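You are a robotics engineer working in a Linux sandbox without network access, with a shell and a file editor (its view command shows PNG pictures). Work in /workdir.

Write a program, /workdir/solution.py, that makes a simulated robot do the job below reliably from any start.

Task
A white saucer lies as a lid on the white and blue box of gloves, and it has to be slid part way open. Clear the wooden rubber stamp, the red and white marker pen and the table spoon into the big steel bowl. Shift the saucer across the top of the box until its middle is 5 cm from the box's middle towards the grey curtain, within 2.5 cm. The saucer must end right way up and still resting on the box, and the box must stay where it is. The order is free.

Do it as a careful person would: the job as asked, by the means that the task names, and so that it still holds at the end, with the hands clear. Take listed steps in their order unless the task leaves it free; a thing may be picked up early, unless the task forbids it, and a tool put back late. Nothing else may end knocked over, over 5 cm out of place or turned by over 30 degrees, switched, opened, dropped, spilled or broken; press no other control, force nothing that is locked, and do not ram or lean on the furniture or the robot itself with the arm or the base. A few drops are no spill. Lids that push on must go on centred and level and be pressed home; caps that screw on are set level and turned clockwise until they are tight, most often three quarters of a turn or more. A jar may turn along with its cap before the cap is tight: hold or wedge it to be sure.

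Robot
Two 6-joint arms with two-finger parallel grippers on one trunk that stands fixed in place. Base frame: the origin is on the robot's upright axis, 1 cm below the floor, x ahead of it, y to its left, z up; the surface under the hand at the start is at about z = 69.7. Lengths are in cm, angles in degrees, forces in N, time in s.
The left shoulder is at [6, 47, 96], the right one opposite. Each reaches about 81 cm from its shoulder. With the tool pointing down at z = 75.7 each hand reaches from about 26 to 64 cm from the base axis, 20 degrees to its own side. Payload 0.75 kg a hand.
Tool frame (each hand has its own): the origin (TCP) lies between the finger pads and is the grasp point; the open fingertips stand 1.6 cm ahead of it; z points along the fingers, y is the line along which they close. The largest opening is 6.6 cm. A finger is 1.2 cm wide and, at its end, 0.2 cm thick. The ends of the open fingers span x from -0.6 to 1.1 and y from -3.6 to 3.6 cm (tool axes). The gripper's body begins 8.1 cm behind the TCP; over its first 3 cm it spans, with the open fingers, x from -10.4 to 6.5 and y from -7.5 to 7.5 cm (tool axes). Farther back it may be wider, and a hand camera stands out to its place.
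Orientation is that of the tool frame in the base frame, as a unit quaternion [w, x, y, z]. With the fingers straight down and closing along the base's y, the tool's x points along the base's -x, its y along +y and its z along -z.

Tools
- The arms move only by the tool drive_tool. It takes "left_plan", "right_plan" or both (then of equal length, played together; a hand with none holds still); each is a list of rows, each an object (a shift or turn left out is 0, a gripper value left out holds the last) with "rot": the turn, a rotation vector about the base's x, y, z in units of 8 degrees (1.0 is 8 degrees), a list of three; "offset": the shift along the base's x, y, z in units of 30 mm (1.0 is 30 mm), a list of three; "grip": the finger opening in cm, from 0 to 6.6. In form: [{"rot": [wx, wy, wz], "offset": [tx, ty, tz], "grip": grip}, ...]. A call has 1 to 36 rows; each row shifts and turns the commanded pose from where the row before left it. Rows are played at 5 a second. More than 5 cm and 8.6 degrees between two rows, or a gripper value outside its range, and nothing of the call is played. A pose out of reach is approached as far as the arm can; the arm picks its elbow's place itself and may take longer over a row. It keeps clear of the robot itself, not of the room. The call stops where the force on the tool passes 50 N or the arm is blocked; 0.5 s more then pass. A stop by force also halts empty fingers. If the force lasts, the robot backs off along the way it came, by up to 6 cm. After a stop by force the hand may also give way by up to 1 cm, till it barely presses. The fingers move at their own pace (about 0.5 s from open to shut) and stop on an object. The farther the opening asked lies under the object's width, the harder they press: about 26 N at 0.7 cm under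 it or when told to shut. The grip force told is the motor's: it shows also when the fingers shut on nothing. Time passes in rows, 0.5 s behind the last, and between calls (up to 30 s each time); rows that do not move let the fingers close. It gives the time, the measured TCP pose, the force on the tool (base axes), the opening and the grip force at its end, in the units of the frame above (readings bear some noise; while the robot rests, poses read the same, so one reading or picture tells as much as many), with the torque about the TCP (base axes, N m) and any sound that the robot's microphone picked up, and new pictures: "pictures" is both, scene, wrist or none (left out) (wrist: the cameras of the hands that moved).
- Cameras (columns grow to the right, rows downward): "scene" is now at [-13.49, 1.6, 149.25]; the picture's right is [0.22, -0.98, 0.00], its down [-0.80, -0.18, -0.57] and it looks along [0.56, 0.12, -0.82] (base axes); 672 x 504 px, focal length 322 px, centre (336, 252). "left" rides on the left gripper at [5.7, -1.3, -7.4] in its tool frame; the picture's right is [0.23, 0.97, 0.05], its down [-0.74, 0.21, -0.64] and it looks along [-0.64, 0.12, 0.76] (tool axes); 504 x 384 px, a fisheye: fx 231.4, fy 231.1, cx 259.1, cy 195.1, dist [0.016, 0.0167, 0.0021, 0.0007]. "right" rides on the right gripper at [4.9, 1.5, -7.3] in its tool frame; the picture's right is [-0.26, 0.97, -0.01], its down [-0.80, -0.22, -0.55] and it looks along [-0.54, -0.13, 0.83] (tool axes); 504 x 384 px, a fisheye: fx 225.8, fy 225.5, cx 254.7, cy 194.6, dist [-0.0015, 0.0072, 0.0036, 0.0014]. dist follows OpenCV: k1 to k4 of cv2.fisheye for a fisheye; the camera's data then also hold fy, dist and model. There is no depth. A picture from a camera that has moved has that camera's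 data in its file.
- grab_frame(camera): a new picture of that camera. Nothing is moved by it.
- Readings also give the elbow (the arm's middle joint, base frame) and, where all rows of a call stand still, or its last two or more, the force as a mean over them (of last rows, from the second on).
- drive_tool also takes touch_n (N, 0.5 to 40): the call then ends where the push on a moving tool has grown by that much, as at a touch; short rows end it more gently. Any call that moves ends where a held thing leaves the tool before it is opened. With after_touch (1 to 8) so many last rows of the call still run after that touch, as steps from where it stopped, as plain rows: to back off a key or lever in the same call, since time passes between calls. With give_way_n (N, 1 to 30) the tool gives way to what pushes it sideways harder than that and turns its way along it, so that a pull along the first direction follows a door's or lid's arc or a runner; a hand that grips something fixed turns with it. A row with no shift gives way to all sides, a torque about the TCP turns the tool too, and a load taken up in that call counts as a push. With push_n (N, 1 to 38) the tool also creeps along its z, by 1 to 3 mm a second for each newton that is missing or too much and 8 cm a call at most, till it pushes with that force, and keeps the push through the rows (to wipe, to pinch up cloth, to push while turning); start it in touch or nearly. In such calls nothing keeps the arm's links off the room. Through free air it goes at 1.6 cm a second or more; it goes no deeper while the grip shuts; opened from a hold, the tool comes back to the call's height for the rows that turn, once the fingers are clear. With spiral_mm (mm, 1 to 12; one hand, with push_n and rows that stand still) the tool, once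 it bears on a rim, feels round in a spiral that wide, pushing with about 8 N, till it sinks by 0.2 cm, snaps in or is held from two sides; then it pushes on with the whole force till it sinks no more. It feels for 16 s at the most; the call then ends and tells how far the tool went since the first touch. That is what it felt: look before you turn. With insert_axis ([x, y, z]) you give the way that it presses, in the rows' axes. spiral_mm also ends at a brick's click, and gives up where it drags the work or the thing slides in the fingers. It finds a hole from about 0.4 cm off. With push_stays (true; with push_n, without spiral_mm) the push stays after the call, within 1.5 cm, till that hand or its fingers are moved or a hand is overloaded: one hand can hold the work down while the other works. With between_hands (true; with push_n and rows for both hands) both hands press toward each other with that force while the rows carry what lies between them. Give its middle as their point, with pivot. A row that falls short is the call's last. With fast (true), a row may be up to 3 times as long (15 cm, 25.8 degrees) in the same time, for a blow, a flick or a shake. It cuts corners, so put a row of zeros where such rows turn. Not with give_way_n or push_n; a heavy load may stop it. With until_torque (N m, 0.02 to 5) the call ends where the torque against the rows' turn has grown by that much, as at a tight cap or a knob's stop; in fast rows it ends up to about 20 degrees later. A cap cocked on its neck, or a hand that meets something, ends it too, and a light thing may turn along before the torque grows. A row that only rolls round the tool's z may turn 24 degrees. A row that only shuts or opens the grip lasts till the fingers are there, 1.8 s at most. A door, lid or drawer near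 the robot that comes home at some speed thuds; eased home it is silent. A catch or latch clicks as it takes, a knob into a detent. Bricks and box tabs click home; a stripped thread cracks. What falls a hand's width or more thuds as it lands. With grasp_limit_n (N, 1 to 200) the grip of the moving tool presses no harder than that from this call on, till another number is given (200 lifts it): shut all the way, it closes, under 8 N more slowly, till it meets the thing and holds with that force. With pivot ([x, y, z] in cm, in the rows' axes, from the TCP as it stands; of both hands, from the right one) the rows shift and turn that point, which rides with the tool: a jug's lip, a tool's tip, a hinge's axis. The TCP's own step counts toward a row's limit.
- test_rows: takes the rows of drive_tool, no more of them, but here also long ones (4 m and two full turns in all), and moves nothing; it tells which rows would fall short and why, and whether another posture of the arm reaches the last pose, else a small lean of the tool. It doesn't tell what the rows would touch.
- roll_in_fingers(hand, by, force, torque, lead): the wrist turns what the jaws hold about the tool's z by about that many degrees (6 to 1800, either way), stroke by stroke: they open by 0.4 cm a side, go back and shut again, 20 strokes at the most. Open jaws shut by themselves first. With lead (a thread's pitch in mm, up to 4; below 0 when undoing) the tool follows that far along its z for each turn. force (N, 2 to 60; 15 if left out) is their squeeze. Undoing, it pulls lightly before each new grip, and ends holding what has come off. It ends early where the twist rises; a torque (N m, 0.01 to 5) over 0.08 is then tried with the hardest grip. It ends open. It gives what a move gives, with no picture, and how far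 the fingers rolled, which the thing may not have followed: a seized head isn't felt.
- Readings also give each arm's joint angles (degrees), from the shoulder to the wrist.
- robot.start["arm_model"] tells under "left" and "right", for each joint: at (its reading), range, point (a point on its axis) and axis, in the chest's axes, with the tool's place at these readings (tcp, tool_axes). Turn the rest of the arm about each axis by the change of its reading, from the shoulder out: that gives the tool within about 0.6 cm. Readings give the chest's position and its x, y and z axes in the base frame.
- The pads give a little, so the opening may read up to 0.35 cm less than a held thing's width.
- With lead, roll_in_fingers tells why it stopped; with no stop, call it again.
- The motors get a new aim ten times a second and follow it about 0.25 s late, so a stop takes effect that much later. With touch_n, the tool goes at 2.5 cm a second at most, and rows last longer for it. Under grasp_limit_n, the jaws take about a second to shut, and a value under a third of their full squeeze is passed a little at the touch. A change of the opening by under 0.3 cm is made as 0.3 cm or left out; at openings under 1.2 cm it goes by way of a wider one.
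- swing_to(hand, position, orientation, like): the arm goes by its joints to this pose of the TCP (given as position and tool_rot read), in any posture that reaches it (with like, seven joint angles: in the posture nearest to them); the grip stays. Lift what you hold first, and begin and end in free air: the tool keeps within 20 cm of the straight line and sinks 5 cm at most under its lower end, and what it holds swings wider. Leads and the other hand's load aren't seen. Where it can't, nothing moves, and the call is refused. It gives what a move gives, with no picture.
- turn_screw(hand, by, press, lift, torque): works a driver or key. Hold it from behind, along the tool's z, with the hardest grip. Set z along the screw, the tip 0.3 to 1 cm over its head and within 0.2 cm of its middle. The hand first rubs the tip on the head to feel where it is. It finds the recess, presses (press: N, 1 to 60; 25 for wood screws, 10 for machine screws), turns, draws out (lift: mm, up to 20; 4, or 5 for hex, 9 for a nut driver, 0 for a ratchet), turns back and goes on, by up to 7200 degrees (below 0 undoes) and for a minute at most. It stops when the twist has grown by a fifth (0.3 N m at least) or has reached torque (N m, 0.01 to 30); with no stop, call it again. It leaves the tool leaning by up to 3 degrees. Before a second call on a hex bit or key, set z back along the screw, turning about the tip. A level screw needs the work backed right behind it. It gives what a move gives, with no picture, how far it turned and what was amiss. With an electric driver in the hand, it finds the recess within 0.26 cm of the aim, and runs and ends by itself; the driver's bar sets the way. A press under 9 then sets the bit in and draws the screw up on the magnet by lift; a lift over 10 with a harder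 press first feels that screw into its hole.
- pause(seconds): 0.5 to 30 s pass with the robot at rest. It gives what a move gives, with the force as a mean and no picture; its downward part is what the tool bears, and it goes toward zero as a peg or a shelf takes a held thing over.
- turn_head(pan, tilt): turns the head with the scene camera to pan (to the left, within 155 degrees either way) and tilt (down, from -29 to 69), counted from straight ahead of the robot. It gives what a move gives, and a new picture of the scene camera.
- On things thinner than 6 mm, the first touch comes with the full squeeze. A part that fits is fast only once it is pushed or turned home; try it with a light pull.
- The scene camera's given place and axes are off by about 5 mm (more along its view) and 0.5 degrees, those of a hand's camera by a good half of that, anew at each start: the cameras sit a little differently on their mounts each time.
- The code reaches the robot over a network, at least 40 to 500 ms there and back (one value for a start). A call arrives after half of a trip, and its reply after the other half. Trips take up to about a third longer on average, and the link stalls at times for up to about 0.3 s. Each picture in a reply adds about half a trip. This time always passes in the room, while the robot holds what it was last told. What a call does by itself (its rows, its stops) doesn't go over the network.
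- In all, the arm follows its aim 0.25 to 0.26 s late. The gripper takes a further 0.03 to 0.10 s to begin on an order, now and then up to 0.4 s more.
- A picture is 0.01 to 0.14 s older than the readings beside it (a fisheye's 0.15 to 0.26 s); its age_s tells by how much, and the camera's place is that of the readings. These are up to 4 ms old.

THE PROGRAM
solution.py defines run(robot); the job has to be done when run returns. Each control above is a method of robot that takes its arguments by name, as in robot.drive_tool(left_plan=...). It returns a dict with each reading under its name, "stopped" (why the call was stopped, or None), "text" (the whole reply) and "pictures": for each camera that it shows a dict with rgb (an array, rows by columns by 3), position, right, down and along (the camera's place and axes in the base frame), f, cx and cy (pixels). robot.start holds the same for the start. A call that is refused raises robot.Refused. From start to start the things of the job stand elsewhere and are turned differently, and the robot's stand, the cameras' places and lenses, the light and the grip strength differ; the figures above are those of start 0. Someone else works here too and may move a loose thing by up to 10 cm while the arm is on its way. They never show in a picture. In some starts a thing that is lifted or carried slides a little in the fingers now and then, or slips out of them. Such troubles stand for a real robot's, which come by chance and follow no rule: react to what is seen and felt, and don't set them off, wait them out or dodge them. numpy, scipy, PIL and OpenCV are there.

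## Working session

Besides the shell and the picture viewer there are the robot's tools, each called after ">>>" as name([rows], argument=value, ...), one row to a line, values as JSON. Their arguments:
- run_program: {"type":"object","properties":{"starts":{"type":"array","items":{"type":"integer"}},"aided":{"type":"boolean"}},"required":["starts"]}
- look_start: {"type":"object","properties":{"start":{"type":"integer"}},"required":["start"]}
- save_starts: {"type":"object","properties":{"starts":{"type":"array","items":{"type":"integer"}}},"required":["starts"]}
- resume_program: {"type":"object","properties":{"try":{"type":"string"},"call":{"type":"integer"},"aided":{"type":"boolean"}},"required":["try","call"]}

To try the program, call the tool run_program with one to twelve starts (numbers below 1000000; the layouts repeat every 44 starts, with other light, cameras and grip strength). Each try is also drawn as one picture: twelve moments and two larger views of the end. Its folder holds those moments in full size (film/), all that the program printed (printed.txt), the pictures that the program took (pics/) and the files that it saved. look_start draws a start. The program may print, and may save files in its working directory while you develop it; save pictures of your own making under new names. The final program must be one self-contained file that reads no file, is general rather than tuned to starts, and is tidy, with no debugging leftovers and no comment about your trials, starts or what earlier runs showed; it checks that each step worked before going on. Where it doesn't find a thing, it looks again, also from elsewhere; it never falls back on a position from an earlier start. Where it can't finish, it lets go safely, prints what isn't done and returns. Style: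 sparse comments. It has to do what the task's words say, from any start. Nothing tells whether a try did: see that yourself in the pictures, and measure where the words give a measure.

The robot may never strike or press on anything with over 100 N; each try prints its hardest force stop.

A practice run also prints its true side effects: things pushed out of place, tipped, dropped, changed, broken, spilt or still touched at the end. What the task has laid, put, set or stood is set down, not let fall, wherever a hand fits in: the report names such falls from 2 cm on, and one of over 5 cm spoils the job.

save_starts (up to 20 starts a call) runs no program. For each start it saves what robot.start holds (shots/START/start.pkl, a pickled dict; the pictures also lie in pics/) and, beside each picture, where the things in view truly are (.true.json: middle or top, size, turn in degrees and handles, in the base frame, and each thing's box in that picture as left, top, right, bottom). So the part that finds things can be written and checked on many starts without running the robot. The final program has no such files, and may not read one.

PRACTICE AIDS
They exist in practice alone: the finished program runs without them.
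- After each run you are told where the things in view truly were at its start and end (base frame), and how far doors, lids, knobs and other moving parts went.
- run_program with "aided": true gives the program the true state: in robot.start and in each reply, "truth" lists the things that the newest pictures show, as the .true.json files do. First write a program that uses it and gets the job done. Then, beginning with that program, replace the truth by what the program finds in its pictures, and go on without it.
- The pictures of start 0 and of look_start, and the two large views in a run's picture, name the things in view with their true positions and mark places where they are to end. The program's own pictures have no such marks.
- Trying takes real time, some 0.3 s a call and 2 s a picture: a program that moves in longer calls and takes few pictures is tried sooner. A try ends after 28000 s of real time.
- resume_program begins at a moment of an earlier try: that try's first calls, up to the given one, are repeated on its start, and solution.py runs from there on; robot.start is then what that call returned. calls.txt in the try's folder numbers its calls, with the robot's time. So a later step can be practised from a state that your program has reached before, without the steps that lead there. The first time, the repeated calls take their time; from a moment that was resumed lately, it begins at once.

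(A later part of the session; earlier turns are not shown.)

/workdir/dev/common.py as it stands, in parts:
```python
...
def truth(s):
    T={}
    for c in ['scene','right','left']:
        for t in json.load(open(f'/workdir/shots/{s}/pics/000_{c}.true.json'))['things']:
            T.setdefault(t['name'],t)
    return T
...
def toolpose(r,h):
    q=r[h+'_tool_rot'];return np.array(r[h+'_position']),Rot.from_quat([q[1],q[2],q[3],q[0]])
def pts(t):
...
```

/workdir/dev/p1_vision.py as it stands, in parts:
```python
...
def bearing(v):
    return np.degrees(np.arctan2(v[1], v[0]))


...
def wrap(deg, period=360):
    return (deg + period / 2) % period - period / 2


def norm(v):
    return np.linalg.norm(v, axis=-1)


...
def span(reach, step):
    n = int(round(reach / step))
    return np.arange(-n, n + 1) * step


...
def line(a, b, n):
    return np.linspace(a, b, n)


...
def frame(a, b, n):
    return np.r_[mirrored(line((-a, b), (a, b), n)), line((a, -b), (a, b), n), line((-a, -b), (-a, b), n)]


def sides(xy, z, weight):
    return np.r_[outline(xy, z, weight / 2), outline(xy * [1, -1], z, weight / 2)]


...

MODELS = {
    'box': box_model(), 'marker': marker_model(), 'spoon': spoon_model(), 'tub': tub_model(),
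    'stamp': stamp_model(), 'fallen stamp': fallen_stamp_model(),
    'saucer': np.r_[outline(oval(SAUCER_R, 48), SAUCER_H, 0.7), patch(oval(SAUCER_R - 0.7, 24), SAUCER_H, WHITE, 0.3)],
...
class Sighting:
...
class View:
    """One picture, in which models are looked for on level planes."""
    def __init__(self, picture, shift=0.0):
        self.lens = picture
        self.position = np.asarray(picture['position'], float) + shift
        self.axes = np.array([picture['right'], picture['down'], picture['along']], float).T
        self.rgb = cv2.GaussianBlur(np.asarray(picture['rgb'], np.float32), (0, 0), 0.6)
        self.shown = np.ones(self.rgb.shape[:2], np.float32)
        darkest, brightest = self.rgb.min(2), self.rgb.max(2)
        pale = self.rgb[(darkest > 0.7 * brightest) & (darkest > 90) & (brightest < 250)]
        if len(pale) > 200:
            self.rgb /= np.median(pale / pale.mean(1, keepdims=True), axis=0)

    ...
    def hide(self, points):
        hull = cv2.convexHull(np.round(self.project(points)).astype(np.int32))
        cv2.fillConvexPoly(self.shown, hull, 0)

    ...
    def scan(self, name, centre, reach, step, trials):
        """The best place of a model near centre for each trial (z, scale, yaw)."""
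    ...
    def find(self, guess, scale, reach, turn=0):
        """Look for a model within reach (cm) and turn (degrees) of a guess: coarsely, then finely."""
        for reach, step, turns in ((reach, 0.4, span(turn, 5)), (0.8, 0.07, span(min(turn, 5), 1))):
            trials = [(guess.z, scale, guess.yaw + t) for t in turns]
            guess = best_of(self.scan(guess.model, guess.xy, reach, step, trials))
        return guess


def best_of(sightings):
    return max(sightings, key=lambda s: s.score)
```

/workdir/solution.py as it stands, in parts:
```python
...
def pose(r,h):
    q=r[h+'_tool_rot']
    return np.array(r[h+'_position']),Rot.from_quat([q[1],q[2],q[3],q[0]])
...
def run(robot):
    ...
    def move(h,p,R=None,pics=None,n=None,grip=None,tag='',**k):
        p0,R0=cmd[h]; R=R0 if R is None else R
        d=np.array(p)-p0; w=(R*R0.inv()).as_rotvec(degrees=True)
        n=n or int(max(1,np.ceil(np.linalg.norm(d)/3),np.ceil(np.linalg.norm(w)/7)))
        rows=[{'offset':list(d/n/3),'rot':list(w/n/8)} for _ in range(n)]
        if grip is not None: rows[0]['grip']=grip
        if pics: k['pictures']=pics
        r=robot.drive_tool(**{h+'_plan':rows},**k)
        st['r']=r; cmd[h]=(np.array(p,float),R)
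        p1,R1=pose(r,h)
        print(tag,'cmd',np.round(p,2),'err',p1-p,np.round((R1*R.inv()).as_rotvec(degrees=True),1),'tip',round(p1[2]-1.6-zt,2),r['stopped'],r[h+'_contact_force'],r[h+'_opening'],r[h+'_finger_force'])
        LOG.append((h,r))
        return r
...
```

```bash
cd /workdir/dev; cat > p2_hand.py <<'E'


# ---------------------------------------------------------------- the hands
# A pose is (x, y, z, yaw, lean_x, lean_y): the point between the fingertips, the heading
# of a rod that the fingers would hold, and the way (in degrees) that the wrist leans.

TIP = np.array([0.3, 0.0, 1.6])
WRIST = np.array([0.0, 0.0, -20.0])
LINK = 30.28
REACH = 59.9
OPEN = 6.6
DOWN = np.diag([-1.0, 1.0, -1.0])
UP = np.array([0, 0, 1.0, 0, 0, 0])


class Trouble(Exception):
    """A step did not work out."""


def tool_axes(poses):
    poses = np.asarray(poses, float)
    zero = 0 * poses[..., 3]
    lean = Rotation.from_rotvec(np.stack([-poses[..., 5], poses[..., 4], zero], -1), degrees=True)
    yaw = Rotation.from_rotvec(np.stack([zero, zero, poses[..., 3]], -1), degrees=True)
    return (lean * yaw).as_matrix() @ DOWN


def placed(poses, points):
    """Points of the tool frame in the base frame."""
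    return poses[..., None, :3] + (np.atleast_2d(points) - TIP) @ np.swapaxes(tool_axes(poses), -1, -2)


def backed(poses, distance):
    return np.concatenate([poses[..., :3] - distance * tool_axes(poses)[..., 2], poses[..., 3:]], -1)


def finger(opening, side):
    """Points on the edges of one wedge-shaped finger, in the tool frame."""
    points = []
    for up in (0, 0.8, 1.6, 2.6, 4.0, 5.8):
        points += [(x, opening / 2 + y, 1.6 - up) for x in (0.9 + 0.28 * up, 0.3, -0.3 - 0.26 * up)
                   for y in (0.08 * up, 0.2 + 0.39 * up)]
    points += [(x, opening / 2 + y, z) for x, z in ((3.2, -4.6), (3.2, -6), (-2.2, -6.5)) for y in (0.5, 2.5)]
    return np.array(points) * [1, side, 1]


class Hand:
    def __init__(self, job, side):
        self.job, self.side = job, side
        start = job.reply
        self.shoulder = np.array(start['chest position']) + start['arm_model'][side]['point'][1]
        self.pose = self.measured()
        self.held_width = None
        self.mount_errors = []

    def reading(self, name):
        return self.job.reply[f'{self.side}_{name}']

    @property
    def opening(self):
        return self.reading('opening')

    @property
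    def axes(self):
        return Rotation.from_quat(np.roll(self.reading('tool_rot'), -1)).as_matrix()

    @property
    def tip(self):
        return self.reading('position') + self.axes @ TIP

    def measured(self):
        up = -self.axes[:, 2]
        lean = np.degrees(np.arccos(min(up[2], 1))) * up[:2] / (norm(up[:2]) + 1e-9)
        level = DOWN @ tool_axes(np.r_[0, 0, 0, 0, lean]).T @ self.axes
        return self.unwound(np.r_[self.tip, bearing(-level[:, 0]), lean])

    def roll(self, poses):
        return wrap(poses[..., 3] - bearing((poses[..., :2] - self.shoulder[:2]).T))

    def unwound(self, poses):
        """The same poses with the yaw in the range that the wrist can turn through."""
        poses = np.array(poses, float)
        poses[..., 3] = bearing((poses[..., :2] - self.shoulder[:2]).T) + self.roll(poses)
        return poses

    def stretch(self, poses):
        return norm(placed(poses, WRIST)[..., 0, :] - self.shoulder)

    def within_reach(self, poses, reach=REACH):
        """The same poses, leaning towards the shoulder as far as the arm's length demands."""
        poses = np.array(poses, float)
        home = self.shoulder[:2] - poses[..., :2]
        home /= norm(home)[..., None]
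        for _ in range(12):
            poses[..., 4:] += 2.5 * home * np.clip(self.stretch(poses) - reach, 0, 4)[..., None]
        return poses

    def forearm(self, poses):
        wrist = placed(poses, WRIST)
        out = wrist - self.shoulder
        length = norm(out)[..., None]
        across = np.array([0, 0, 1.0]) - out * out[..., 2:] / length ** 2
        rise = np.sqrt(np.maximum(LINK ** 2 - length ** 2 / 4, 0))
        elbow = self.shoulder + out / 2 + rise * across / norm(across)[..., None]
        return wrist + np.linspace(0, 1, 9)[:, None] * (elbow - wrist)

    def path(self, goals, pace):
        poses = [self.pose]
        for goal in goals:
            change = goal - poses[-1]
            steps = max(1, norm(change[:3]) / pace, (abs(change[3]) + norm(change[4:])) / 6)
            poses += list(np.linspace(poses[-1], goal, int(np.ceil(steps)) + 1)[1:])
        return np.r_[[self.pose], self.within_reach(poses[1:])]

    def drive(self, rows, **options):
        self.job.reply = self.job.robot.drive_tool(**{f'{self.side}_plan': rows}, **options)
        return self.job.reply['stopped']

    def follow(self, *goals, pace=2.5, touch=None):
        """Move through the goals; with touch (N), stop at a contact and tell whether there was one."""
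        poses = self.path(goals, pace)
        while True:
            turns = Rotation.from_matrix(tool_axes(poses))
            turns = (turns[1:] * turns[:-1].inv()).as_rotvec(degrees=True)
            wide = np.flatnonzero(norm(turns) > 8)
            if not len(wide):
                break
            poses = np.insert(poses, wide + 1, (poses[wide] + poses[wide + 1]) / 2, 0)
        shifts = np.diff(placed(poses, np.zeros(3))[:, 0], axis=0)
        rows = [{'offset': (s / 3).tolist(), 'rot': (t / 8).tolist()} for s, t in zip(shifts, turns)]
        for first in range(0, len(rows), 36):
            part = poses[first:first + 37]
            stopped = self.drive(rows[first:first + 36], **({'touch_n': touch} if touch else {}))
            self.track(part, stopped)
            self.check_hold()
            if stopped and not touch:
                raise Trouble(stopped)
            if stopped:
                return True
        return False

    def track(self, poses, stopped):
        """Keep self.pose at the commanded pose, which a stop leaves somewhere on the way."""
        now = self.measured()
        weights = [1, 1, 1, 0.3, 0.3, 0.3]
        if stopped:
            poses = np.concatenate([np.linspace(a, b, 12) for a, b in zip(poses, poses[1:])])
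            self.pose = poses[norm((poses - now) * weights).argmin()]
        else:
            self.pose = poses[-1]
        if norm((self.pose - now) * weights) > 3.5:
            self.pose = now

    def nudge(self, shift, **options):
        return self.follow(self.pose + np.r_[shift, 0, 0, 0], **options)

    def settle(self, goal, within=0.15):
        """Come down to the goal, making up for the joints' friction by the readings."""
        self.follow(goal + np.r_[np.clip(self.pose[:3] - self.tip, -0.8, 0.8), 0, 0, 0], pace=1.5)
        for _ in range(4):
            error = goal[:3] - self.tip
            error[2] = min(error[2], 0)
            if norm(error[:2]) < within and error[2] > -2 * within:
                break
            self.nudge(error)

    def grip(self, opening):
        self.drive([{'grip': float(np.clip(opening, 0, OPEN))}, {}])

    def check_hold(self):
        if self.held_width is not None and self.opening < 0.3 * self.held_width:
            self.held_width = None
            raise Trouble('it slipped out of the fingers')

    def view(self):
        picture = self.job.robot.grab_frame(camera=self.side)['pictures'][self.side]
        if self.opening > OPEN - 0.2 and len(self.mount_errors) < 5:
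            self.check_mount(picture)
        error = np.median(self.mount_errors, axis=0) if self.mount_errors else np.zeros(3)
        view = View(picture, -self.axes @ error)
        for side in (-1, 1):
            view.hide(self.reading('position') + finger(self.opening - 0.2, side) @ self.axes.T)
        view.shown = cv2.erode(view.shown, np.ones((7, 7)))
        return view

    def check_mount(self, picture):
        """Measure how far the fingertips appear from where the camera's data put them."""
        into = DOWN @ self.axes.T
        local = dict(picture, position=into @ (picture['position'] - self.tip),
                     **{axis: into @ picture[axis] for axis in ('right', 'down', 'along')})
        tips = best_of(View(local).scan('fingertips', np.zeros(2), 0.7, 0.03, [(z, 1, 0) for z in span(0.8, 0.08)]))
        if tips.score > 0.7:
            self.mount_errors.append(DOWN @ np.r_[tips.xy, tips.z])
E
python3 - <<'E'
s=open('p1_vision.py').read()
s=s.replace("""MODELS = {
""","""MODELS = {
    'fingertips': np.r_[sides(line((-0.5, 3.3), (0.1, 3.3), 6), 0, 0.5), sides(line((-0.55, 3.45), (-0.25, 4.3), 6), 0, 0.5)],
""")
open('p1_vision.py','w').write(s)
E
cat > logger.py <<'E'


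import pickle
class Logged:
    def __init__(self, robot):
        self._r=robot; self.start=robot.start; self.Refused=robot.Refused; self.log=[('start',{},robot.start)]
    def note(self,*a): self.log.append(('note',{},a))
    def __getattr__(self,n):
        f=getattr(self._r,n)
        def g(**k):
            r=f(**k); self.log.append((n,k,r)); return r
        return g
_run=run
def run(robot):
    np.set_printoptions(precision=2,suppress=True,linewidth=200)
    L=Logged(robot)
    try: _run(L)
    finally: pickle.dump(L.log,open('log.pkl','wb'))
E
cat > collect.py <<'E'
class J: pass
def run(robot):
    j=J();j.robot=robot;j.reply=robot.start
    L,R=Hand(j,'left'),Hand(j,'right')
    for h,sg in((L,1),(R,-1)):
        p=h.pose.copy();p[2]=max(p[2],108)
        h.follow(p,np.array([27,sg*42,108,0,0,0.]))
    j.reply=robot.turn_head(pan=0,tilt=55)
    T={t['name']:t for t in robot.start['truth']+j.reply['truth']}
    st=T['rubber stamp'];top=st['foot_top_z'][1];b=T['box of nitrile gloves']
    def shot(h,tag):
        robot.note(tag,h.side); robot.grab_frame(camera=h.side)
    def up(h,z): p=h.pose.copy();p[2]=z;return p
    x,y=st['centre'][:2]
    R.follow(np.array([30,y,108,0,0,0.]),np.array([x,y,top+18,0,0,0.]))
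    for d in(14,8,2): R.follow(np.array([x,y,top+d,0,0,0.]));shot(R,'stamp')
    zt=b['foot_top_z'][1]
    x,y=T['spoon']['centre'][:2]
    R.follow(np.array([x-3,y+3,top+8,0,0,0.]),np.array([x-3,y+3,top+8,90,0,0.]))
    for d in(12,4): R.follow(np.array([x,y+2,zt+d,90,0,0.]));shot(R,'spoon')
    x,y=T['marker pen']['centre'][:2]
    R.follow(up(R,top+8),np.array([x,y+3,top+8,90,0,0.]))
    for d in(11,): R.follow(np.array([x,y+3,zt+d,90,0,0.]));shot(R,'marker')
    R.follow(up(R,top+8),np.array([30,y,108,90,0,0.]),np.array([27,-42,108,0,0,0.]))
    x,y,z=T['mixing bowl']['top']
    L.follow(np.array([x,y,z+32,-45,0,0.]))
    for d in(26,16): L.follow(np.array([x,y,z+d,-45,0,0.]));shot(L,'bowl')
    L.follow(up(L,108),np.array([27,42,108,0,0,0.]))
    robot.grab_frame(camera='scene')
E
cat p1_vision.py p2_hand.py collect.py logger.py > ../solution.py
python3 - <<'E'
from common import *
exec(open('p1_vision.py').read()+open('p2_hand.py').read())
np.set_printoptions(precision=2,suppress=True,linewidth=200)
class J: pass
for s in range(20):
    j=J();j.reply=start(s);o=[]
    for side in('left','right'):
        h=Hand(j,side);h.check_mount(j.reply['pictures'][side]);o+=[h.mount_errors]
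        assert np.abs(tool_axes(h.pose)-h.axes).max()<1e-6
    print(s,*o)
E
```

```text
0 [array([0.  , 0.09, 0.  ])] [array([-0.09, -0.15,  0.32])]
1 [array([ 0.18, -0.33, -0.32])] [array([ 0.21, -0.09,  0.32])]
2 [array([ 0.03, -0.09,  0.24])] [array([ 0.12,  0.09, -0.16])]
3 [array([-0.66,  0.24,  0.48])] [array([ 0.18,  0.06, -0.08])]
4 [array([ 0.21,  0.15, -0.56])] [array([ 0.06,  0.06, -0.4 ])]
5 [array([-0.21,  0.12,  0.08])] [array([ 0.06, -0.33,  0.4 ])]
6 [array([ 0.15,  0.12, -0.16])] [array([ 0.39, -0.09, -0.16])]
7 [array([ 0.12,  0.  , -0.16])] [array([ 0.03,  0.12, -0.16])]
8 [array([ 0.24,  0.06, -0.16])] [array([ 0.42,  0.  , -0.32])]
9 [array([ 0.12, -0.03, -0.64])] [array([-0.24, -0.57,  0.48])]
10 [array([ 0.12,  0.03, -0.64])] [array([-0.42, -0.09, -0.08])]
11 [array([ 0.18,  0.12, -0.32])] [array([ 0.33, -0.09, -0.08])]
12 [array([-0.45,  0.45,  0.8 ])] [array([ 0.21, -0.45, -0.08])]
13 [array([-0.24, -0.15,  0.48])] [array([ 0.45,  0.12, -0.24])]
14 [array([ 0.09, -0.24,  0.  ])] [array([0.42, 0.03, 0.  ])]
15 [array([-0.24, -0.06,  0.16])] [array([ 0.42, -0.27, -0.16])]
16 [array([-0.42,  0.3 ,  0.16])] [array([-0.15, -0.09, -0.16])]
17 [array([-0.03, -0.24, -0.08])] [array([ 0.09, -0.12,  0.08])]
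18 [array([ 0.42, -0.18, -0.48])] [array([ 0.27, -0.27,  0.16])]
19 [array([ 0.15, -0.3 , -0.64])] [array([ 0.3 , -0.06, -0.24])]
```

>>> run_program(starts=[1,3,5,6,10,13,15,18], aided=true)

```text
start 1: the program ran to its end; ended at 47 s after 26 calls; force stops 0; side effects: none; picture: runs/004_start1/film.png
truly, at the start (base frame, cm): rubber stamp middle [40.8, 1.4, 86.8], turned 0.0 degrees; mixing bowl top [38.5, 23.9, 75.5], turned 0.0 degrees; marker pen middle [49.7, 2.4, 83.0], turned 90.0 degrees; spoon middle [31.9, 2.2, 82.9], turned -90.0 degrees; saucer middle [40.8, 2.3, 83.0], turned 0.0 degrees; box of nitrile gloves middle [40.8, 2.3, 78.6], turned 0.0 degrees; mixed cracker bag middle [43.9, -23.0, 94.9], turned -109.0 degrees; steel mixing bowl middle [38.5, 23.9, 81.7], turned 0.0 degrees; mixed cracker bag middle [48.3, -22.9, 95.5], turned -172.0 degrees; mixed cracker bag middle [43.1, -23.7, 88.9], turned -122.0 degrees; mixed cracker bag middle [51.1, -18.3, 92.6], turned -166.0 degrees; mixed cracker bag middle [42.0, -30.0, 92.5], turned -76.0 degrees; mixed cracker bag middle [45.0, -26.1, 89.8], turned -78.0 degrees; mixed cracker bag middle [48.3, -29.1, 95.0], turned -94.0 degrees; mixed cracker bag middle [48.8, -19.1, 86.3], turned -141.0 degrees; mixed cracker bag middle [47.5, -27.8, 87.8], turned 178.0 degrees
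truly, at the end (base frame, cm): rubber stamp middle [40.8, 1.4, 86.8], turned 0.0 degrees; mixing bowl top [38.5, 23.9, 75.5], turned 0.0 degrees; marker pen middle [49.7, 2.4, 83.0], turned 90.0 degrees; spoon middle [31.9, 2.2, 82.9], turned -90.0 degrees; saucer middle [40.8, 2.3, 83.0], turned 0.0 degrees; box of nitrile gloves middle [40.8, 2.3, 78.6], turned 0.0 degrees; mixed cracker bag middle [42.0, -30.0, 92.5], turned -76.0 degrees; mixed cracker bag middle [48.3, -32.6, 95.9], turned 153.0 degrees; mixed cracker bag middle [46.9, -36.4, 91.2], turned -40.0 degrees; mixed cracker bag middle [48.3, -29.1, 95.0], turned -94.0 degrees; mixed cracker bag middle [43.9, -23.0, 94.9], turned -109.0 degrees; mixed cracker bag middle [53.7, -37.5, 94.0], turned 59.0 degrees; mixed cracker bag middle [45.0, -26.1, 89.8], turned -78.0 degrees; mixed cracker bag middle [43.2, -31.4, 85.7], turned -83.0 degrees; mixed cracker bag middle [53.4, -31.3, 94.7], turned 4.0 degrees; mixed cracker bag middle [48.3, -22.9, 95.5], turned -172.0 degrees
truly, parts that move: sealer timer dial turns from -120 (shut) to 120 (open) degrees: -85.7 at the start, -85.7 to -85.7 on the way, -85.7 at the end; sealer arm turns from -22 (shut) to 0 (open) degrees: -22 at the start, -22 to -22 on the way, -22 at the end

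start 3: the program ran to its end; ended at 57 s after 26 calls; force stops 0; side effects: none; picture: runs/004_start3/film.png
truly, at the start (base frame, cm): rubber stamp middle [51.3, -13.7, 80.0], turned -1.0 degrees; mixing bowl top [42.7, 11.9, 69.5], turned -20.0 degrees; marker pen middle [59.6, -13.1, 76.4], turned 89.0 degrees; spoon middle [42.7, -14.0, 76.3], turned -80.0 degrees; saucer middle [51.3, -12.9, 76.4], turned -1.0 degrees; box of nitrile gloves middle [51.3, -12.9, 72.3], turned -1.0 degrees; steel mixing bowl middle [42.7, 11.9, 75.2], turned -20.0 degrees; mixed cracker bag middle [47.6, -30.7, 87.4], turned -111.0 degrees; mixed cracker bag middle [51.8, -31.0, 88.0], turned -173.0 degrees; mixed cracker bag middle [54.4, -26.7, 85.3], turned -168.0 degrees; mixed cracker bag middle [46.8, -31.4, 81.9], turned -124.0 degrees; mixed cracker bag middle [45.6, -37.2, 85.2], turned -78.0 degrees; mixed cracker bag middle [51.4, -36.5, 87.5], turned -96.0 degrees; mixed cracker bag middle [48.5, -33.7, 82.7], turned -80.0 degrees; mixed cracker bag middle [51.4, -39.7, 88.3], turned 151.0 degrees; mixed cracker bag middle [52.1, -36.1, 85.6], turned 151.0 degrees
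truly, at the end (base frame, cm): rubber stamp middle [51.3, -13.7, 80.0], turned -1.0 degrees; mixing bowl top [42.7, 11.9, 69.5], turned -20.0 degrees; marker pen middle [59.6, -13.1, 76.4], turned 89.0 degrees; spoon middle [42.7, -14.0, 76.3], turned -80.0 degrees; saucer middle [51.3, -12.9, 76.4], turned -1.0 degrees; box of nitrile gloves middle [51.3, -12.9, 72.3], turned -1.0 degrees; mixed cracker bag middle [45.6, -37.2, 85.2], turned -78.0 degrees; mixed cracker bag middle [51.4, -39.7, 88.3], turned 151.0 degrees; mixed cracker bag middle [47.6, -30.7, 87.4], turned -111.0 degrees; mixed cracker bag middle [51.4, -36.5, 87.5], turned -96.0 degrees; mixed cracker bag middle [49.9, -43.2, 84.0], turned -41.0 degrees; mixed cracker bag middle [51.8, -31.0, 88.0], turned -173.0 degrees; mixed cracker bag middle [52.1, -36.1, 85.6], turned 151.0 degrees; mixed cracker bag middle [48.5, -33.7, 82.7], turned -80.0 degrees; mixed cracker bag middle [46.8, -31.4, 81.9], turned -124.0 degrees; mixed cracker bag middle [56.1, -38.7, 87.2], turned 2.0 degrees
truly, parts that move: sealer arm turns from -22 (shut) to 0 (open) degrees: -22 at the start, -22 to -22 on the way, -22 at the end; sealer timer dial turns from -120 (shut) to 120 (open) degrees: -85.7 at the start, -85.7 to -85.7 on the way, -85.7 at the end

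start 5: the program ran to its end; ended at 48 s after 26 calls; force stops 0; side effects: none; picture: runs/004_start5/film.png
truly, at the start (base frame, cm): rubber stamp middle [33.0, -10.4, 81.3], turned -2.0 degrees; mixing bowl top [43.2, 14.1, 70.9], turned 7.0 degrees; marker pen middle [41.3, -9.9, 77.8], turned 88.0 degrees; spoon middle [24.6, -9.1, 77.7], turned -87.0 degrees; saucer middle [33.0, -9.6, 77.8], turned -2.0 degrees; box of nitrile gloves middle [33.0, -9.6, 73.7], turned -2.0 degrees; mixed cracker bag middle [46.0, -28.7, 88.8], turned -112.0 degrees; mixed cracker bag middle [50.1, -28.9, 89.4], turned -173.0 degrees; mixed cracker bag middle [49.8, -34.6, 88.9], turned -96.0 degrees; mixed cracker bag middle [49.6, -37.7, 89.8], turned 151.0 degrees; mixed cracker bag middle [44.0, -35.2, 86.6], turned -78.0 degrees; mixed cracker bag middle [50.5, -34.0, 86.9], turned 151.0 degrees; mixed cracker bag middle [46.9, -31.7, 84.1], turned -80.0 degrees; mixed cracker bag middle [45.2, -29.3, 83.3], turned -125.0 degrees; mixed cracker bag middle [52.8, -24.6, 86.7], turned -169.0 degrees; mixed cracker bag middle [58.4, -31.2, 91.1], turned -3.0 degrees
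truly, at the end (base frame, cm): rubber stamp middle [33.0, -10.4, 81.3], turned -2.0 degrees; mixing bowl top [43.2, 14.1, 70.9], turned 7.0 degrees; marker pen middle [41.3, -9.9, 77.8], turned 88.0 degrees; spoon middle [24.6, -9.1, 77.7], turned -87.0 degrees; saucer middle [33.0, -9.6, 77.8], turned -2.0 degrees; box of nitrile gloves middle [33.0, -9.6, 73.7], turned -2.0 degrees; mixed cracker bag middle [44.0, -35.2, 86.6], turned -78.0 degrees; mixed cracker bag middle [49.6, -37.7, 89.8], turned 151.0 degrees; mixed cracker bag middle [49.8, -34.6, 88.9], turned -96.0 degrees; mixed cracker bag middle [46.0, -28.7, 88.8], turned -112.0 degrees; mixed cracker bag middle [48.2, -41.2, 85.4], turned -42.0 degrees; mixed cracker bag middle [50.1, -28.9, 89.4], turned -173.0 degrees; mixed cracker bag middle [50.5, -34.0, 86.9], turned 151.0 degrees; mixed cracker bag middle [46.9, -31.7, 84.1], turned -80.0 degrees; mixed cracker bag middle [54.5, -42.5, 88.1], turned 58.0 degrees; mixed cracker bag middle [54.4, -36.7, 88.7], turned 1.0 degrees
truly, parts that move: sealer arm turns from -22 (shut) to 0 (open) degrees: -22 at the start, -22 to -22 on the way, -22 at the end; sealer timer dial turns from -120 (shut) to 120 (open) degrees: -85.7 at the start, -85.7 to -85.7 on the way, -85.7 at the end

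start 6: the program ran to its end; ended at 46 s after 26 calls; force stops 0; side effects: none; picture: runs/004_start6/film.png
truly, at the start (base frame, cm): rubber stamp middle [51.1, -15.3, 79.5], turned 0.0 degrees; mixing bowl top [46.2, 13.1, 69.2], turned 15.0 degrees; marker pen middle [59.3, -14.6, 76.0], turned 90.0 degrees; spoon middle [42.5, -13.9, 75.9], turned -92.0 degrees; saucer middle [51.1, -14.5, 76.0], turned 0.0 degrees; box of nitrile gloves middle [51.1, -14.5, 72.0], turned 0.0 degrees; mixed cracker bag middle [51.7, -30.5, 86.9], turned -109.0 degrees; mixed cracker bag middle [55.8, -30.6, 87.4], turned -171.0 degrees; mixed cracker bag middle [49.9, -36.9, 84.8], turned -77.0 degrees; mixed cracker bag middle [55.6, -36.2, 87.0], turned -94.0 degrees; mixed cracker bag middle [51.0, -31.2, 81.4], turned -123.0 degrees; mixed cracker bag middle [55.6, -39.3, 87.8], turned 153.0 degrees; mixed cracker bag middle [52.7, -33.4, 82.3], turned -79.0 degrees; mixed cracker bag middle [58.3, -26.3, 84.9], turned -167.0 degrees; mixed cracker bag middle [62.4, -33.5, 89.9], turned 6.0 degrees; mixed cracker bag middle [61.7, -30.2, 85.3], turned 17.0 degrees
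truly, at the end (base frame, cm): rubber stamp middle [51.1, -15.3, 79.5], turned 0.0 degrees; mixing bowl top [46.2, 13.1, 69.2], turned 15.0 degrees; marker pen middle [59.3, -14.6, 76.0], turned 90.0 degrees; spoon middle [42.5, -13.9, 75.9], turned -92.0 degrees; saucer middle [51.1, -14.5, 76.0], turned 0.0 degrees; box of nitrile gloves middle [51.1, -14.5, 72.0], turned 0.0 degrees; mixed cracker bag middle [49.9, -36.9, 84.8], turned -77.0 degrees; mixed cracker bag middle [55.6, -39.3, 87.8], turned 153.0 degrees; mixed cracker bag middle [51.7, -30.5, 86.9], turned -109.0 degrees; mixed cracker bag middle [55.6, -36.2, 87.0], turned -94.0 degrees; mixed cracker bag middle [54.3, -42.8, 83.5], turned -40.0 degrees; mixed cracker bag middle [55.8, -30.6, 87.4], turned -171.0 degrees; mixed cracker bag middle [52.7, -33.4, 82.3], turned -79.0 degrees; mixed cracker bag middle [51.0, -31.2, 81.4], turned -123.0 degrees; mixed cracker bag middle [56.3, -35.6, 85.1], turned 152.0 degrees; mixed cracker bag middle [51.0, -38.2, 78.5], turned -83.0 degrees
truly, parts that move: sealer arm turns from -22 (shut) to 0 (open) degrees: -22 at the start, -22 to -22 on the way, -22 at the end; sealer timer dial turns from -120 (shut) to 120 (open) degrees: -85.7 at the start, -85.7 to -85.7 on the way, -85.7 at the end

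start 10: the program ran to its end; ended at 49 s after 26 calls; force stops 0; side effects: none; picture: runs/004_start10/film.png
truly, at the start (base frame, cm): rubber stamp middle [43.9, -5.6, 86.8], turned 0.0 degrees; mixing bowl top [41.0, 18.9, 75.5], turned -4.0 degrees; marker pen middle [52.9, -4.5, 83.0], turned 90.0 degrees; spoon middle [34.4, -4.5, 82.9], turned -76.0 degrees; saucer middle [43.9, -4.6, 83.0], turned 0.0 degrees; box of nitrile gloves middle [43.9, -4.6, 78.5], turned 0.0 degrees; mixed cracker bag middle [45.9, -28.4, 94.9], turned -109.0 degrees; steel mixing bowl middle [41.0, 18.9, 81.6], turned -4.0 degrees; mixed cracker bag middle [50.4, -28.5, 95.5], turned -172.0 degrees; mixed cracker bag middle [45.2, -29.1, 88.9], turned -122.0 degrees; mixed cracker bag middle [53.1, -23.7, 92.6], turned -166.0 degrees; mixed cracker bag middle [44.1, -35.5, 92.5], turned -76.0 degrees; mixed cracker bag middle [47.1, -31.6, 89.8], turned -78.0 degrees; mixed cracker bag middle [50.9, -24.6, 86.3], turned -141.0 degrees; mixed cracker bag middle [50.2, -34.5, 95.0], turned -91.0 degrees; mixed cracker bag middle [56.8, -27.9, 93.0], turned 18.0 degrees
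truly, at the end (base frame, cm): rubber stamp middle [43.9, -5.6, 86.8], turned 0.0 degrees; mixing bowl top [41.0, 18.9, 75.5], turned -4.0 degrees; marker pen middle [52.9, -4.5, 83.0], turned 90.0 degrees; spoon middle [34.4, -4.5, 82.9], turned -76.0 degrees; saucer middle [43.9, -4.6, 83.0], turned 0.0 degrees; box of nitrile gloves middle [43.9, -4.6, 78.5], turned 0.0 degrees; mixed cracker bag middle [44.1, -35.5, 92.5], turned -76.0 degrees; mixed cracker bag middle [50.4, -38.0, 95.8], turned 155.0 degrees; mixed cracker bag middle [50.2, -34.5, 95.0], turned -91.0 degrees; mixed cracker bag middle [45.9, -28.4, 94.9], turned -109.0 degrees; mixed cracker bag middle [48.9, -41.9, 91.2], turned -40.0 degrees; mixed cracker bag middle [47.1, -31.6, 89.8], turned -78.0 degrees; mixed cracker bag middle [45.2, -29.1, 88.9], turned -122.0 degrees; mixed cracker bag middle [50.4, -28.5, 95.5], turned -172.0 degrees; mixed cracker bag middle [45.3, -36.9, 85.7], turned -83.0 degrees; mixed cracker bag middle [55.8, -42.9, 94.0], turned 61.0 degrees
truly, parts that move: sealer timer dial turns from -120 (shut) to 120 (open) degrees: -85.7 at the start, -85.7 to -85.7 on the way, -85.7 at the end; sealer arm turns from -22 (shut) to 0 (open) degrees: -22 at the start, -22 to -22 on the way, -22 at the end

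start 13: the program ran to its end; ended at 49 s after 26 calls; force stops 0; side effects: none; picture: runs/004_start13/film.png
truly, at the start (base frame, cm): rubber stamp middle [39.2, -19.5, 80.1], turned -7.0 degrees; mixing bowl top [46.3, 5.9, 69.7], turned 5.0 degrees; marker pen middle [47.4, -19.9, 76.6], turned 83.0 degrees; spoon middle [30.3, -18.4, 76.4], turned 85.0 degrees; saucer middle [39.2, -18.9, 76.6], turned -7.0 degrees; box of nitrile gloves middle [39.2, -18.9, 72.5], turned -7.0 degrees; mixed cracker bag middle [45.7, -35.9, 87.6], turned -117.0 degrees; mixed cracker bag middle [49.8, -36.5, 88.1], turned -178.0 degrees; mixed cracker bag middle [43.2, -42.1, 85.4], turned -83.0 degrees; mixed cracker bag middle [49.1, -42.0, 87.8], turned -102.0 degrees; mixed cracker bag middle [44.9, -36.5, 82.0], turned -130.0 degrees; mixed cracker bag middle [52.9, -32.5, 85.5], turned -174.0 degrees; mixed cracker bag middle [48.6, -45.2, 88.5], turned 146.0 degrees; mixed cracker bag middle [46.3, -39.0, 82.9], turned -85.0 degrees; mixed cracker bag middle [49.7, -41.6, 85.7], turned 145.0 degrees; mixed cracker bag middle [56.3, -40.2, 90.5], turned -3.0 degrees
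truly, at the end (base frame, cm): rubber stamp middle [39.2, -19.5, 80.1], turned -7.0 degrees; mixing bowl top [46.3, 5.9, 69.7], turned 5.0 degrees; marker pen middle [47.4, -19.9, 76.6], turned 83.0 degrees; spoon middle [30.3, -18.4, 76.4], turned 85.0 degrees; saucer middle [39.2, -18.9, 76.6], turned -7.0 degrees; box of nitrile gloves middle [39.2, -18.9, 72.5], turned -7.0 degrees; mixed cracker bag middle [43.2, -42.1, 85.4], turned -83.0 degrees; mixed cracker bag middle [45.7, -35.9, 87.6], turned -117.0 degrees; mixed cracker bag middle [48.6, -45.2, 88.5], turned 146.0 degrees; mixed cracker bag middle [49.1, -42.0, 87.8], turned -102.0 degrees; mixed cracker bag middle [49.8, -36.5, 88.1], turned -178.0 degrees; mixed cracker bag middle [49.7, -41.6, 85.7], turned 145.0 degrees; mixed cracker bag middle [46.3, -39.0, 82.9], turned -85.0 degrees; mixed cracker bag middle [46.8, -48.5, 84.1], turned -47.0 degrees; mixed cracker bag middle [44.9, -36.5, 82.0], turned -130.0 degrees; mixed cracker bag middle [53.5, -44.6, 87.4], turned -3.0 degrees
truly, parts that move: sealer arm turns from -22 (shut) to 0 (open) degrees: -22 at the start, -22 to -22 on the way, -22 at the end; sealer timer dial turns from -120 (shut) to 120 (open) degrees: -85.7 at the start, -85.7 to -85.7 on the way, -85.7 at the end

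start 15: the program ran to its end; ended at 48 s after 26 calls; force stops 0; side effects: none; picture: runs/004_start15/film.png
truly, at the start (base frame, cm): rubber stamp middle [53.8, -8.4, 85.2], turned -4.0 degrees; mixing bowl top [44.6, 17.7, 74.0], turned -18.0 degrees; marker pen middle [62.7, -8.0, 81.4], turned 86.0 degrees; spoon middle [45.2, -7.3, 81.3], turned -91.0 degrees; saucer middle [53.9, -7.4, 81.4], turned -4.0 degrees; box of nitrile gloves middle [53.9, -7.4, 77.0], turned -4.0 degrees; mixed cracker bag middle [47.4, -29.3, 93.1], turned -114.0 degrees; mixed cracker bag middle [51.7, -29.7, 93.7], turned -176.0 degrees; mixed cracker bag middle [46.5, -29.9, 87.2], turned -127.0 degrees; mixed cracker bag middle [44.9, -36.0, 90.8], turned -81.0 degrees; mixed cracker bag middle [54.7, -25.2, 90.8], turned -171.0 degrees; mixed cracker bag middle [51.2, -35.6, 93.3], turned -100.0 degrees; mixed cracker bag middle [48.2, -32.5, 88.1], turned -83.0 degrees; steel mixing bowl middle [44.6, 17.7, 80.1], turned -18.0 degrees; mixed cracker bag middle [51.9, -35.2, 91.1], turned 148.0 degrees; mixed cracker bag middle [50.9, -39.0, 94.1], turned 148.0 degrees
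truly, at the end (base frame, cm): rubber stamp middle [53.8, -8.4, 85.2], turned -4.0 degrees; mixing bowl top [44.6, 17.7, 74.0], turned -18.0 degrees; marker pen middle [62.7, -8.0, 81.4], turned 86.0 degrees; spoon middle [45.2, -7.3, 81.3], turned -91.0 degrees; saucer middle [53.9, -7.4, 81.4], turned -4.0 degrees; box of nitrile gloves middle [53.9, -7.4, 77.0], turned -4.0 degrees; mixed cracker bag middle [44.9, -36.0, 90.8], turned -81.0 degrees; mixed cracker bag middle [50.9, -39.0, 94.1], turned 148.0 degrees; mixed cracker bag middle [51.2, -35.6, 93.3], turned -100.0 degrees; mixed cracker bag middle [47.4, -29.3, 93.1], turned -114.0 degrees; mixed cracker bag middle [49.2, -42.7, 89.5], turned -44.0 degrees; mixed cracker bag middle [48.2, -32.5, 88.1], turned -83.0 degrees; mixed cracker bag middle [51.9, -35.2, 91.1], turned 148.0 degrees; mixed cracker bag middle [51.7, -29.7, 93.7], turned -176.0 degrees; mixed cracker bag middle [46.5, -29.9, 87.2], turned -127.0 degrees; mixed cracker bag middle [46.0, -37.5, 84.0], turned -87.0 degrees
truly, parts that move: sealer arm turns from -22 (shut) to 0 (open) degrees: -22 at the start, -22 to -22 on the way, -22 at the end; sealer timer dial turns from -120 (shut) to 120 (open) degrees: -85.7 at the start, -85.7 to -85.7 on the way, -85.7 at the end

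start 18: the program ran to its end; ended at 53 s after 26 calls; force stops 0; side effects: none; picture: runs/004_start18/film.png
truly, at the start (base frame, cm): rubber stamp middle [39.4, 0.3, 76.3], turned 4.0 degrees; mixing bowl top [44.7, 22.8, 66.4], turned 22.0 degrees; marker pen middle [47.2, 1.6, 72.9], turned 95.0 degrees; spoon middle [30.9, -0.1, 72.9], turned -82.0 degrees; saucer middle [39.4, 0.9, 72.9], turned 5.0 degrees; box of nitrile gloves middle [39.4, 0.9, 69.1], turned 5.0 degrees; steel mixing bowl middle [44.7, 22.8, 71.8], turned 22.0 degrees; mixed cracker bag middle [52.6, -16.6, 83.3], turned -105.0 degrees; mixed cracker bag middle [56.6, -16.4, 83.9], turned -166.0 degrees; mixed cracker bag middle [51.4, -22.9, 81.3], turned -72.0 degrees; mixed cracker bag middle [52.0, -17.3, 78.1], turned -118.0 degrees; mixed cracker bag middle [56.7, -21.7, 83.4], turned -88.0 degrees; mixed cracker bag middle [58.6, -12.0, 81.4], turned -162.0 degrees; mixed cracker bag middle [53.8, -19.3, 78.9], turned -74.0 degrees; mixed cracker bag middle [57.0, -24.7, 84.2], turned 158.0 degrees; mixed cracker bag middle [62.2, -15.4, 81.8], turned 22.0 degrees
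truly, at the end (base frame, cm): rubber stamp middle [39.4, 0.3, 76.3], turned 4.0 degrees; mixing bowl top [44.7, 22.8, 66.4], turned 22.0 degrees; marker pen middle [47.2, 1.6, 72.9], turned 95.0 degrees; spoon middle [30.9, -0.1, 72.9], turned -82.0 degrees; saucer middle [39.4, 0.9, 72.9], turned 5.0 degrees; box of nitrile gloves middle [39.4, 0.9, 69.1], turned 5.0 degrees; mixed cracker bag middle [51.4, -22.9, 81.3], turned -72.0 degrees; mixed cracker bag middle [57.0, -24.7, 84.2], turned 158.0 degrees; mixed cracker bag middle [56.7, -21.7, 83.4], turned -88.0 degrees; mixed cracker bag middle [56.1, -28.1, 80.1], turned -35.0 degrees
truly, parts that move: sealer arm turns from -22 (shut) to 0 (open) degrees: -22 at the start, -22 to -22 on the way, -22 at the end; sealer timer dial turns from -120 (shut) to 120 (open) degrees: -85.7 at the start, -85.7 to -85.7 on the way, -85.7 at the end
```

```bash
cd /workdir/dev; cat >> common.py <<'E'
N={'box':'box of nitrile gloves','marker':'marker pen','spoon':'spoon','stamp':'rubber stamp','saucer':'saucer','bowl':'mixing bowl'}
class J: pass
class Replay:
    def grab_frame(self,camera): return self.r
E
cat > t2.py <<'E'
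from common import *
exec(open('p1_vision.py').read()+open('p2_hand.py').read())
np.set_printoptions(precision=1,suppress=True,linewidth=200,sign=' ',floatmode='fixed')
for s in [1,3,5,6,10,13,15,18]:
    L=pickle.load(open(f'../runs/004_start{s}/log.pkl','rb'));T=truth(s);b=T[N['box']];sc=b['size'][0]/20.5;z0,z1=b['foot_top_z']
    j=J();j.reply=L[0][2];j.robot=Replay();H={k:Hand(j,k) for k in('left','right')};tag=None
    print('== start',s)
    def fit(v,n,scale=False):
        t=T[N[n]];c=np.array(t.get('centre',t.get('top')))[:2]
        z=z0 if n in('box','bowl') else z1+(0.6 if n=='stamp' else 0)
        f=v.find(Sighting(n,c,z,t['yaw']),sc,8,{'box':20,'saucer':0,'bowl':0,'stamp':90}.get(n,180))
        o=f'{n} {f.xy-c} {wrap(f.yaw-t["yaw"]):2.0f} {f.score:.2f}'
        if scale:
            r=best_of(v.scan(n,f.xy,1.5,.07,[(z+k,sc,f.yaw) for k in span(6 if "dist" not in v.lens else 2.5,.1)]));o+=f' dz{r.z-z:4.1f} {r.xy-c} {r.score:.2f}'
        return o
    for n,k,r in L:
        if n=='note': tag=r
        elif n=='turn_head': v=View(r['pictures']['scene']);print('  scene',fit(v,'saucer',1),fit(v,'bowl',1),fit(v,'box',1))
        elif n=='grab_frame' and k['camera']!='scene':
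            j.robot.r=r;h=H[k['camera']];v=h.view()
            if tag[0]=='stamp' and 12<h.tip[2]-z1<20: continue
            print(f'  {h.tip[2]-z1:4.1f}',fit(v,tag[0],tag[0]=='bowl'),*([fit(v,'saucer',1)] if tag[0]=='stamp' else []),end='\n' if tag[0]=='stamp' else ' |')
        elif n=='drive_tool': j.reply=r
    print('\n   mount sd',np.std(H['right'].mount_errors,0)*10,len(H['right'].mount_errors))
print(L[-1][2].keys())
E
python3 t2.py
```

```text
== start 1
  scene saucer [ 0.8  0.7]  0 0.81 dz 1.6 [-0.7  0.2] 0.85 bowl [ 0.1  0.1]  0 0.83 dz 2.2 [-1.3 -0.3] 0.89 box [ 1.0  0.3]  1 0.70 dz 0.6 [ 0.4  0.2] 0.72
  23.3 stamp [-0.4  0.5] -1 1.04 saucer [-0.5  0.6]  0 0.68 dz 0.5 [-0.6  0.6] 0.75
  11.6 stamp [-0.1  0.4]  1 0.98 saucer [-0.2  0.5]  0 0.82 dz 0.2 [-0.3  0.5] 0.83
  12.2 spoon [-0.2  0.0] -1 0.58 |   4.6 spoon [-0.3  0.9] -1 0.51 |  11.0 marker [-0.5  0.9] -3 0.54 |  19.4 bowl [-0.6 -2.5]  0 0.54 dz-1.3 [-0.6 -2.1] 0.59 |  10.3 bowl [-0.6 -1.7]  0 0.41 dz-0.1 [-0.5 -1.7] 0.43 |
   mount sd [ 0.4  0.2  0.4] 5
== start 3
  scene saucer [-0.5  0.0]  0 0.85 dz 1.5 [-1.9  0.3] 0.90 bowl [-0.5 -0.3]  0 0.89 dz 0.6 [-0.9 -0.3] 0.92 box [-0.7  0.1] -2 0.77 dz 0.8 [-1.4  0.2] 0.79
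  22.4 stamp [-0.9  0.1]  0 0.97 saucer [-0.7  0.4]  0 0.75 dz-2.5 [-0.5  0.1] 0.85
  10.7 stamp [-0.1 -0.3] -3 0.94 saucer [-0.4 -0.3]  0 0.73 dz 0.5 [-0.6 -0.1] 0.88
  12.4 spoon [-0.6 -0.3] -1 0.78 |   4.6 spoon [-0.2 -0.6] -1 0.67 |  11.1 marker [-0.5 -0.1]  0 0.65 |  19.7 bowl [-1.1 -0.1]  0 0.73 dz-0.1 [-1.0 -0.1] 0.74 |  11.1 bowl [-0.5  0.0]  0 0.51 dz 0.4 [-0.8  0.6] 0.53 |
   mount sd [ 0.2  0.2  0.6] 5
== start 5
  scene saucer [ 0.7  0.1]  0 0.85 dz 1.8 [-0.8  0.0] 0.91 bowl [ 0.5  0.1]  0 0.80 dz 1.3 [-0.6 -0.5] 0.92 box [-0.0 -0.3] -1 0.71 dz 1.8 [-0.9 -0.1] 0.77
  22.6 stamp [-0.3 -0.9] -2 1.00 saucer [-0.2 -1.0]  0 0.65 dz 0.8 [-0.2 -0.9] 0.79
  10.7 stamp [ 0.2 -0.7]  0 1.00 saucer [ 0.1 -0.9]  0 0.67 dz 0.4 [ 0.0 -0.7] 0.84
  12.6 spoon [ 0.1 -1.1]  0 0.65 |   4.5 spoon [ 0.3 -1.3]  1 0.58 |  11.4 marker [-0.3 -0.5]  0 0.67 |  18.6 bowl [ 0.8 -0.9]  0 0.58 dz-1.0 [ 0.5 -0.6] 0.66 |  10.8 bowl [ 0.9 -1.1]  0 0.41 dz 0.5 [ 0.3 -0.7] 0.48 |
   mount sd [ 1.2  0.7  1.5] 5
== start 6
  scene saucer [ 1.9 -1.5]  0 0.82 dz 0.8 [ 1.2 -1.3] 0.84 bowl [ 1.1 -0.2]  0 0.82 dz 2.4 [-0.3 -0.9] 0.85 box [ 2.0 -1.0] -4 0.64 dz 1.4 [ 0.5 -0.8] 0.69
  22.4 stamp [-0.3  0.3] -3 1.03 saucer [-0.3  0.3]  0 0.77 dz 0.3 [-0.3  0.3] 0.80
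   9.6 stamp [-0.1  0.1] -5 1.02 saucer [-0.1  0.2]  0 0.79 dz 0.0 [-0.1  0.2] 0.78
  12.1 spoon [ 0.0 -0.3] -2 0.65 |   4.5 spoon [-0.4 -0.2] -2 0.55 |  10.7 marker [-0.5  0.3] -2 0.62 |  18.5 bowl [-0.1 -0.5]  0 0.54 dz 0.2 [-0.1 -0.4] 0.57 |  10.8 bowl [-0.1 -0.4]  0 0.46 dz-0.1 [-0.1 -0.4] 0.48 |
   mount sd [ 0.8  0.4  0.4] 5
== start 10
  scene saucer [ 0.4 -0.5]  0 0.75 dz 1.6 [-1.1 -0.8] 0.84 bowl [-0.1 -0.4]  0 0.80 dz 1.1 [-0.9 -1.2] 0.86 box [ 0.5 -1.1]  0 0.67 dz 0.4 [ 0.0 -1.1] 0.68
  23.6 stamp [-1.3  1.6]  2 0.95 saucer [-1.3  2.2]  0 0.56 dz 1.4 [-1.9  1.9] 0.62
  11.4 stamp [-0.5  0.6] -5 0.90 saucer [-0.9  1.4]  0 0.71 dz 0.6 [-1.3  1.1] 0.75
  12.7 spoon [-1.7  1.1] -1 0.60 |   4.7 spoon [-1.0  0.9] -1 0.62 |  11.1 marker [-1.3  2.2] -1 0.61 |  18.4 bowl [ 0.1  0.6]  0 0.46 dz 0.5 [-0.5  0.3] 0.51 |  10.2 bowl [ 0.3  0.5]  0 0.35 dz 0.2 [-0.2  0.2] 0.39 |
   mount sd [ 0.6  0.3  1.0] 5
== start 13
  scene saucer [ 0.2 -0.8]  0 0.84 dz 1.7 [-1.3 -0.1] 0.93 bowl [-0.3  0.1]  0 0.81 dz 1.3 [-1.4 -0.4] 0.90 box [ 0.1 -0.4] -3 0.73 dz 1.6 [-1.3 -0.2] 0.75
  22.7 stamp [ 0.1  0.7]  0 1.00 saucer [ 0.5  1.0]  0 0.75 dz 0.9 [ 0.1  0.8] 0.90
  10.7 stamp [ 0.2  0.5] -7 0.96 saucer [ 0.5  0.9]  0 0.77 dz 0.6 [ 0.0  0.7] 0.91
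  12.7 spoon [ 0.0  1.0] -2 0.87 |   4.6 spoon [-0.1  1.2] -2 0.77 |  11.4 marker [-0.1  0.5] -2 0.91 |  20.9 bowl [-0.7 -0.5]  0 0.50 dz-1.3 [-0.7 -0.1] 0.57 |  10.7 bowl [-0.3 -0.4]  0 0.38 dz 0.5 [-0.6  0.1] 0.43 |
   mount sd [ 0.4  0.3  1.3] 5
== start 15
  scene saucer [ 2.6 -0.2]  0 0.80 dz 0.6 [ 1.9 -0.1] 0.81 bowl [ 1.7 -0.5]  0 0.82 dz 2.2 [ 0.3 -0.8] 0.84 box [ 1.0 -0.6] -1 0.63 dz 1.2 [ 0.5 -0.6] 0.64
  23.1 stamp [ 0.5 -0.8]  0 0.91 saucer [ 0.5 -1.0]  0 0.55 dz 0.2 [ 0.4 -1.0] 0.57
  10.9 stamp [ 0.2 -0.1]  8 0.91 saucer [ 0.1 -0.5]  0 0.75 dz 0.0 [ 0.0 -0.5] 0.74
  12.0 spoon [ 0.4  5.3] -177 0.45 |   4.4 spoon [ 0.2  0.8]  3 0.40 |  10.9 marker [ 0.1  0.0]  1 0.50 |  18.6 bowl [-1.1 -0.3]  0 0.51 dz-1.4 [-1.2 -0.5] 0.52 |  10.5 bowl [-1.1 -0.2]  0 0.41 dz-0.2 [-0.9 -0.1] 0.42 |
   mount sd [ 0.1  0.2  0.0] 5
== start 18
  scene saucer [-1.1 -0.3]  0 0.66 dz 2.6 [-2.6 -0.3] 0.80 bowl [-0.5 -0.2]  0 0.75 dz 1.7 [-2.0 -0.8] 0.88 box [-0.7 -0.2] -1 0.65 dz 1.7 [-2.1 -0.3] 0.73
  22.3 stamp [ 0.9 -0.5]  4 0.95 saucer [ 0.9 -0.5]  0 0.71 dz 0.7 [ 0.9 -0.5] 0.82
  10.6 stamp [ 0.3 -0.1]  5 1.01 saucer [ 0.6 -0.3]  0 0.75 dz 0.3 [ 0.4 -0.2] 0.83
  12.9 spoon [ 0.9 -0.3]  4 0.78 |   4.9 spoon [ 0.6 -0.6]  6 0.64 |  11.7 marker [ 0.5 -0.1]  3 0.65 |  21.1 bowl [-0.1 -1.7]  0 0.57 dz-1.0 [-0.4 -1.3] 0.61 |  11.0 bowl [ 0.4 -0.9]  0 0.39 dz 0.5 [-0.3 -0.9] 0.45 |
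   mount sd [ 0.4  0.3  0.4] 5
dict_keys(['stopped', 'text', 'taken', 'truth', 'pictures'])
```

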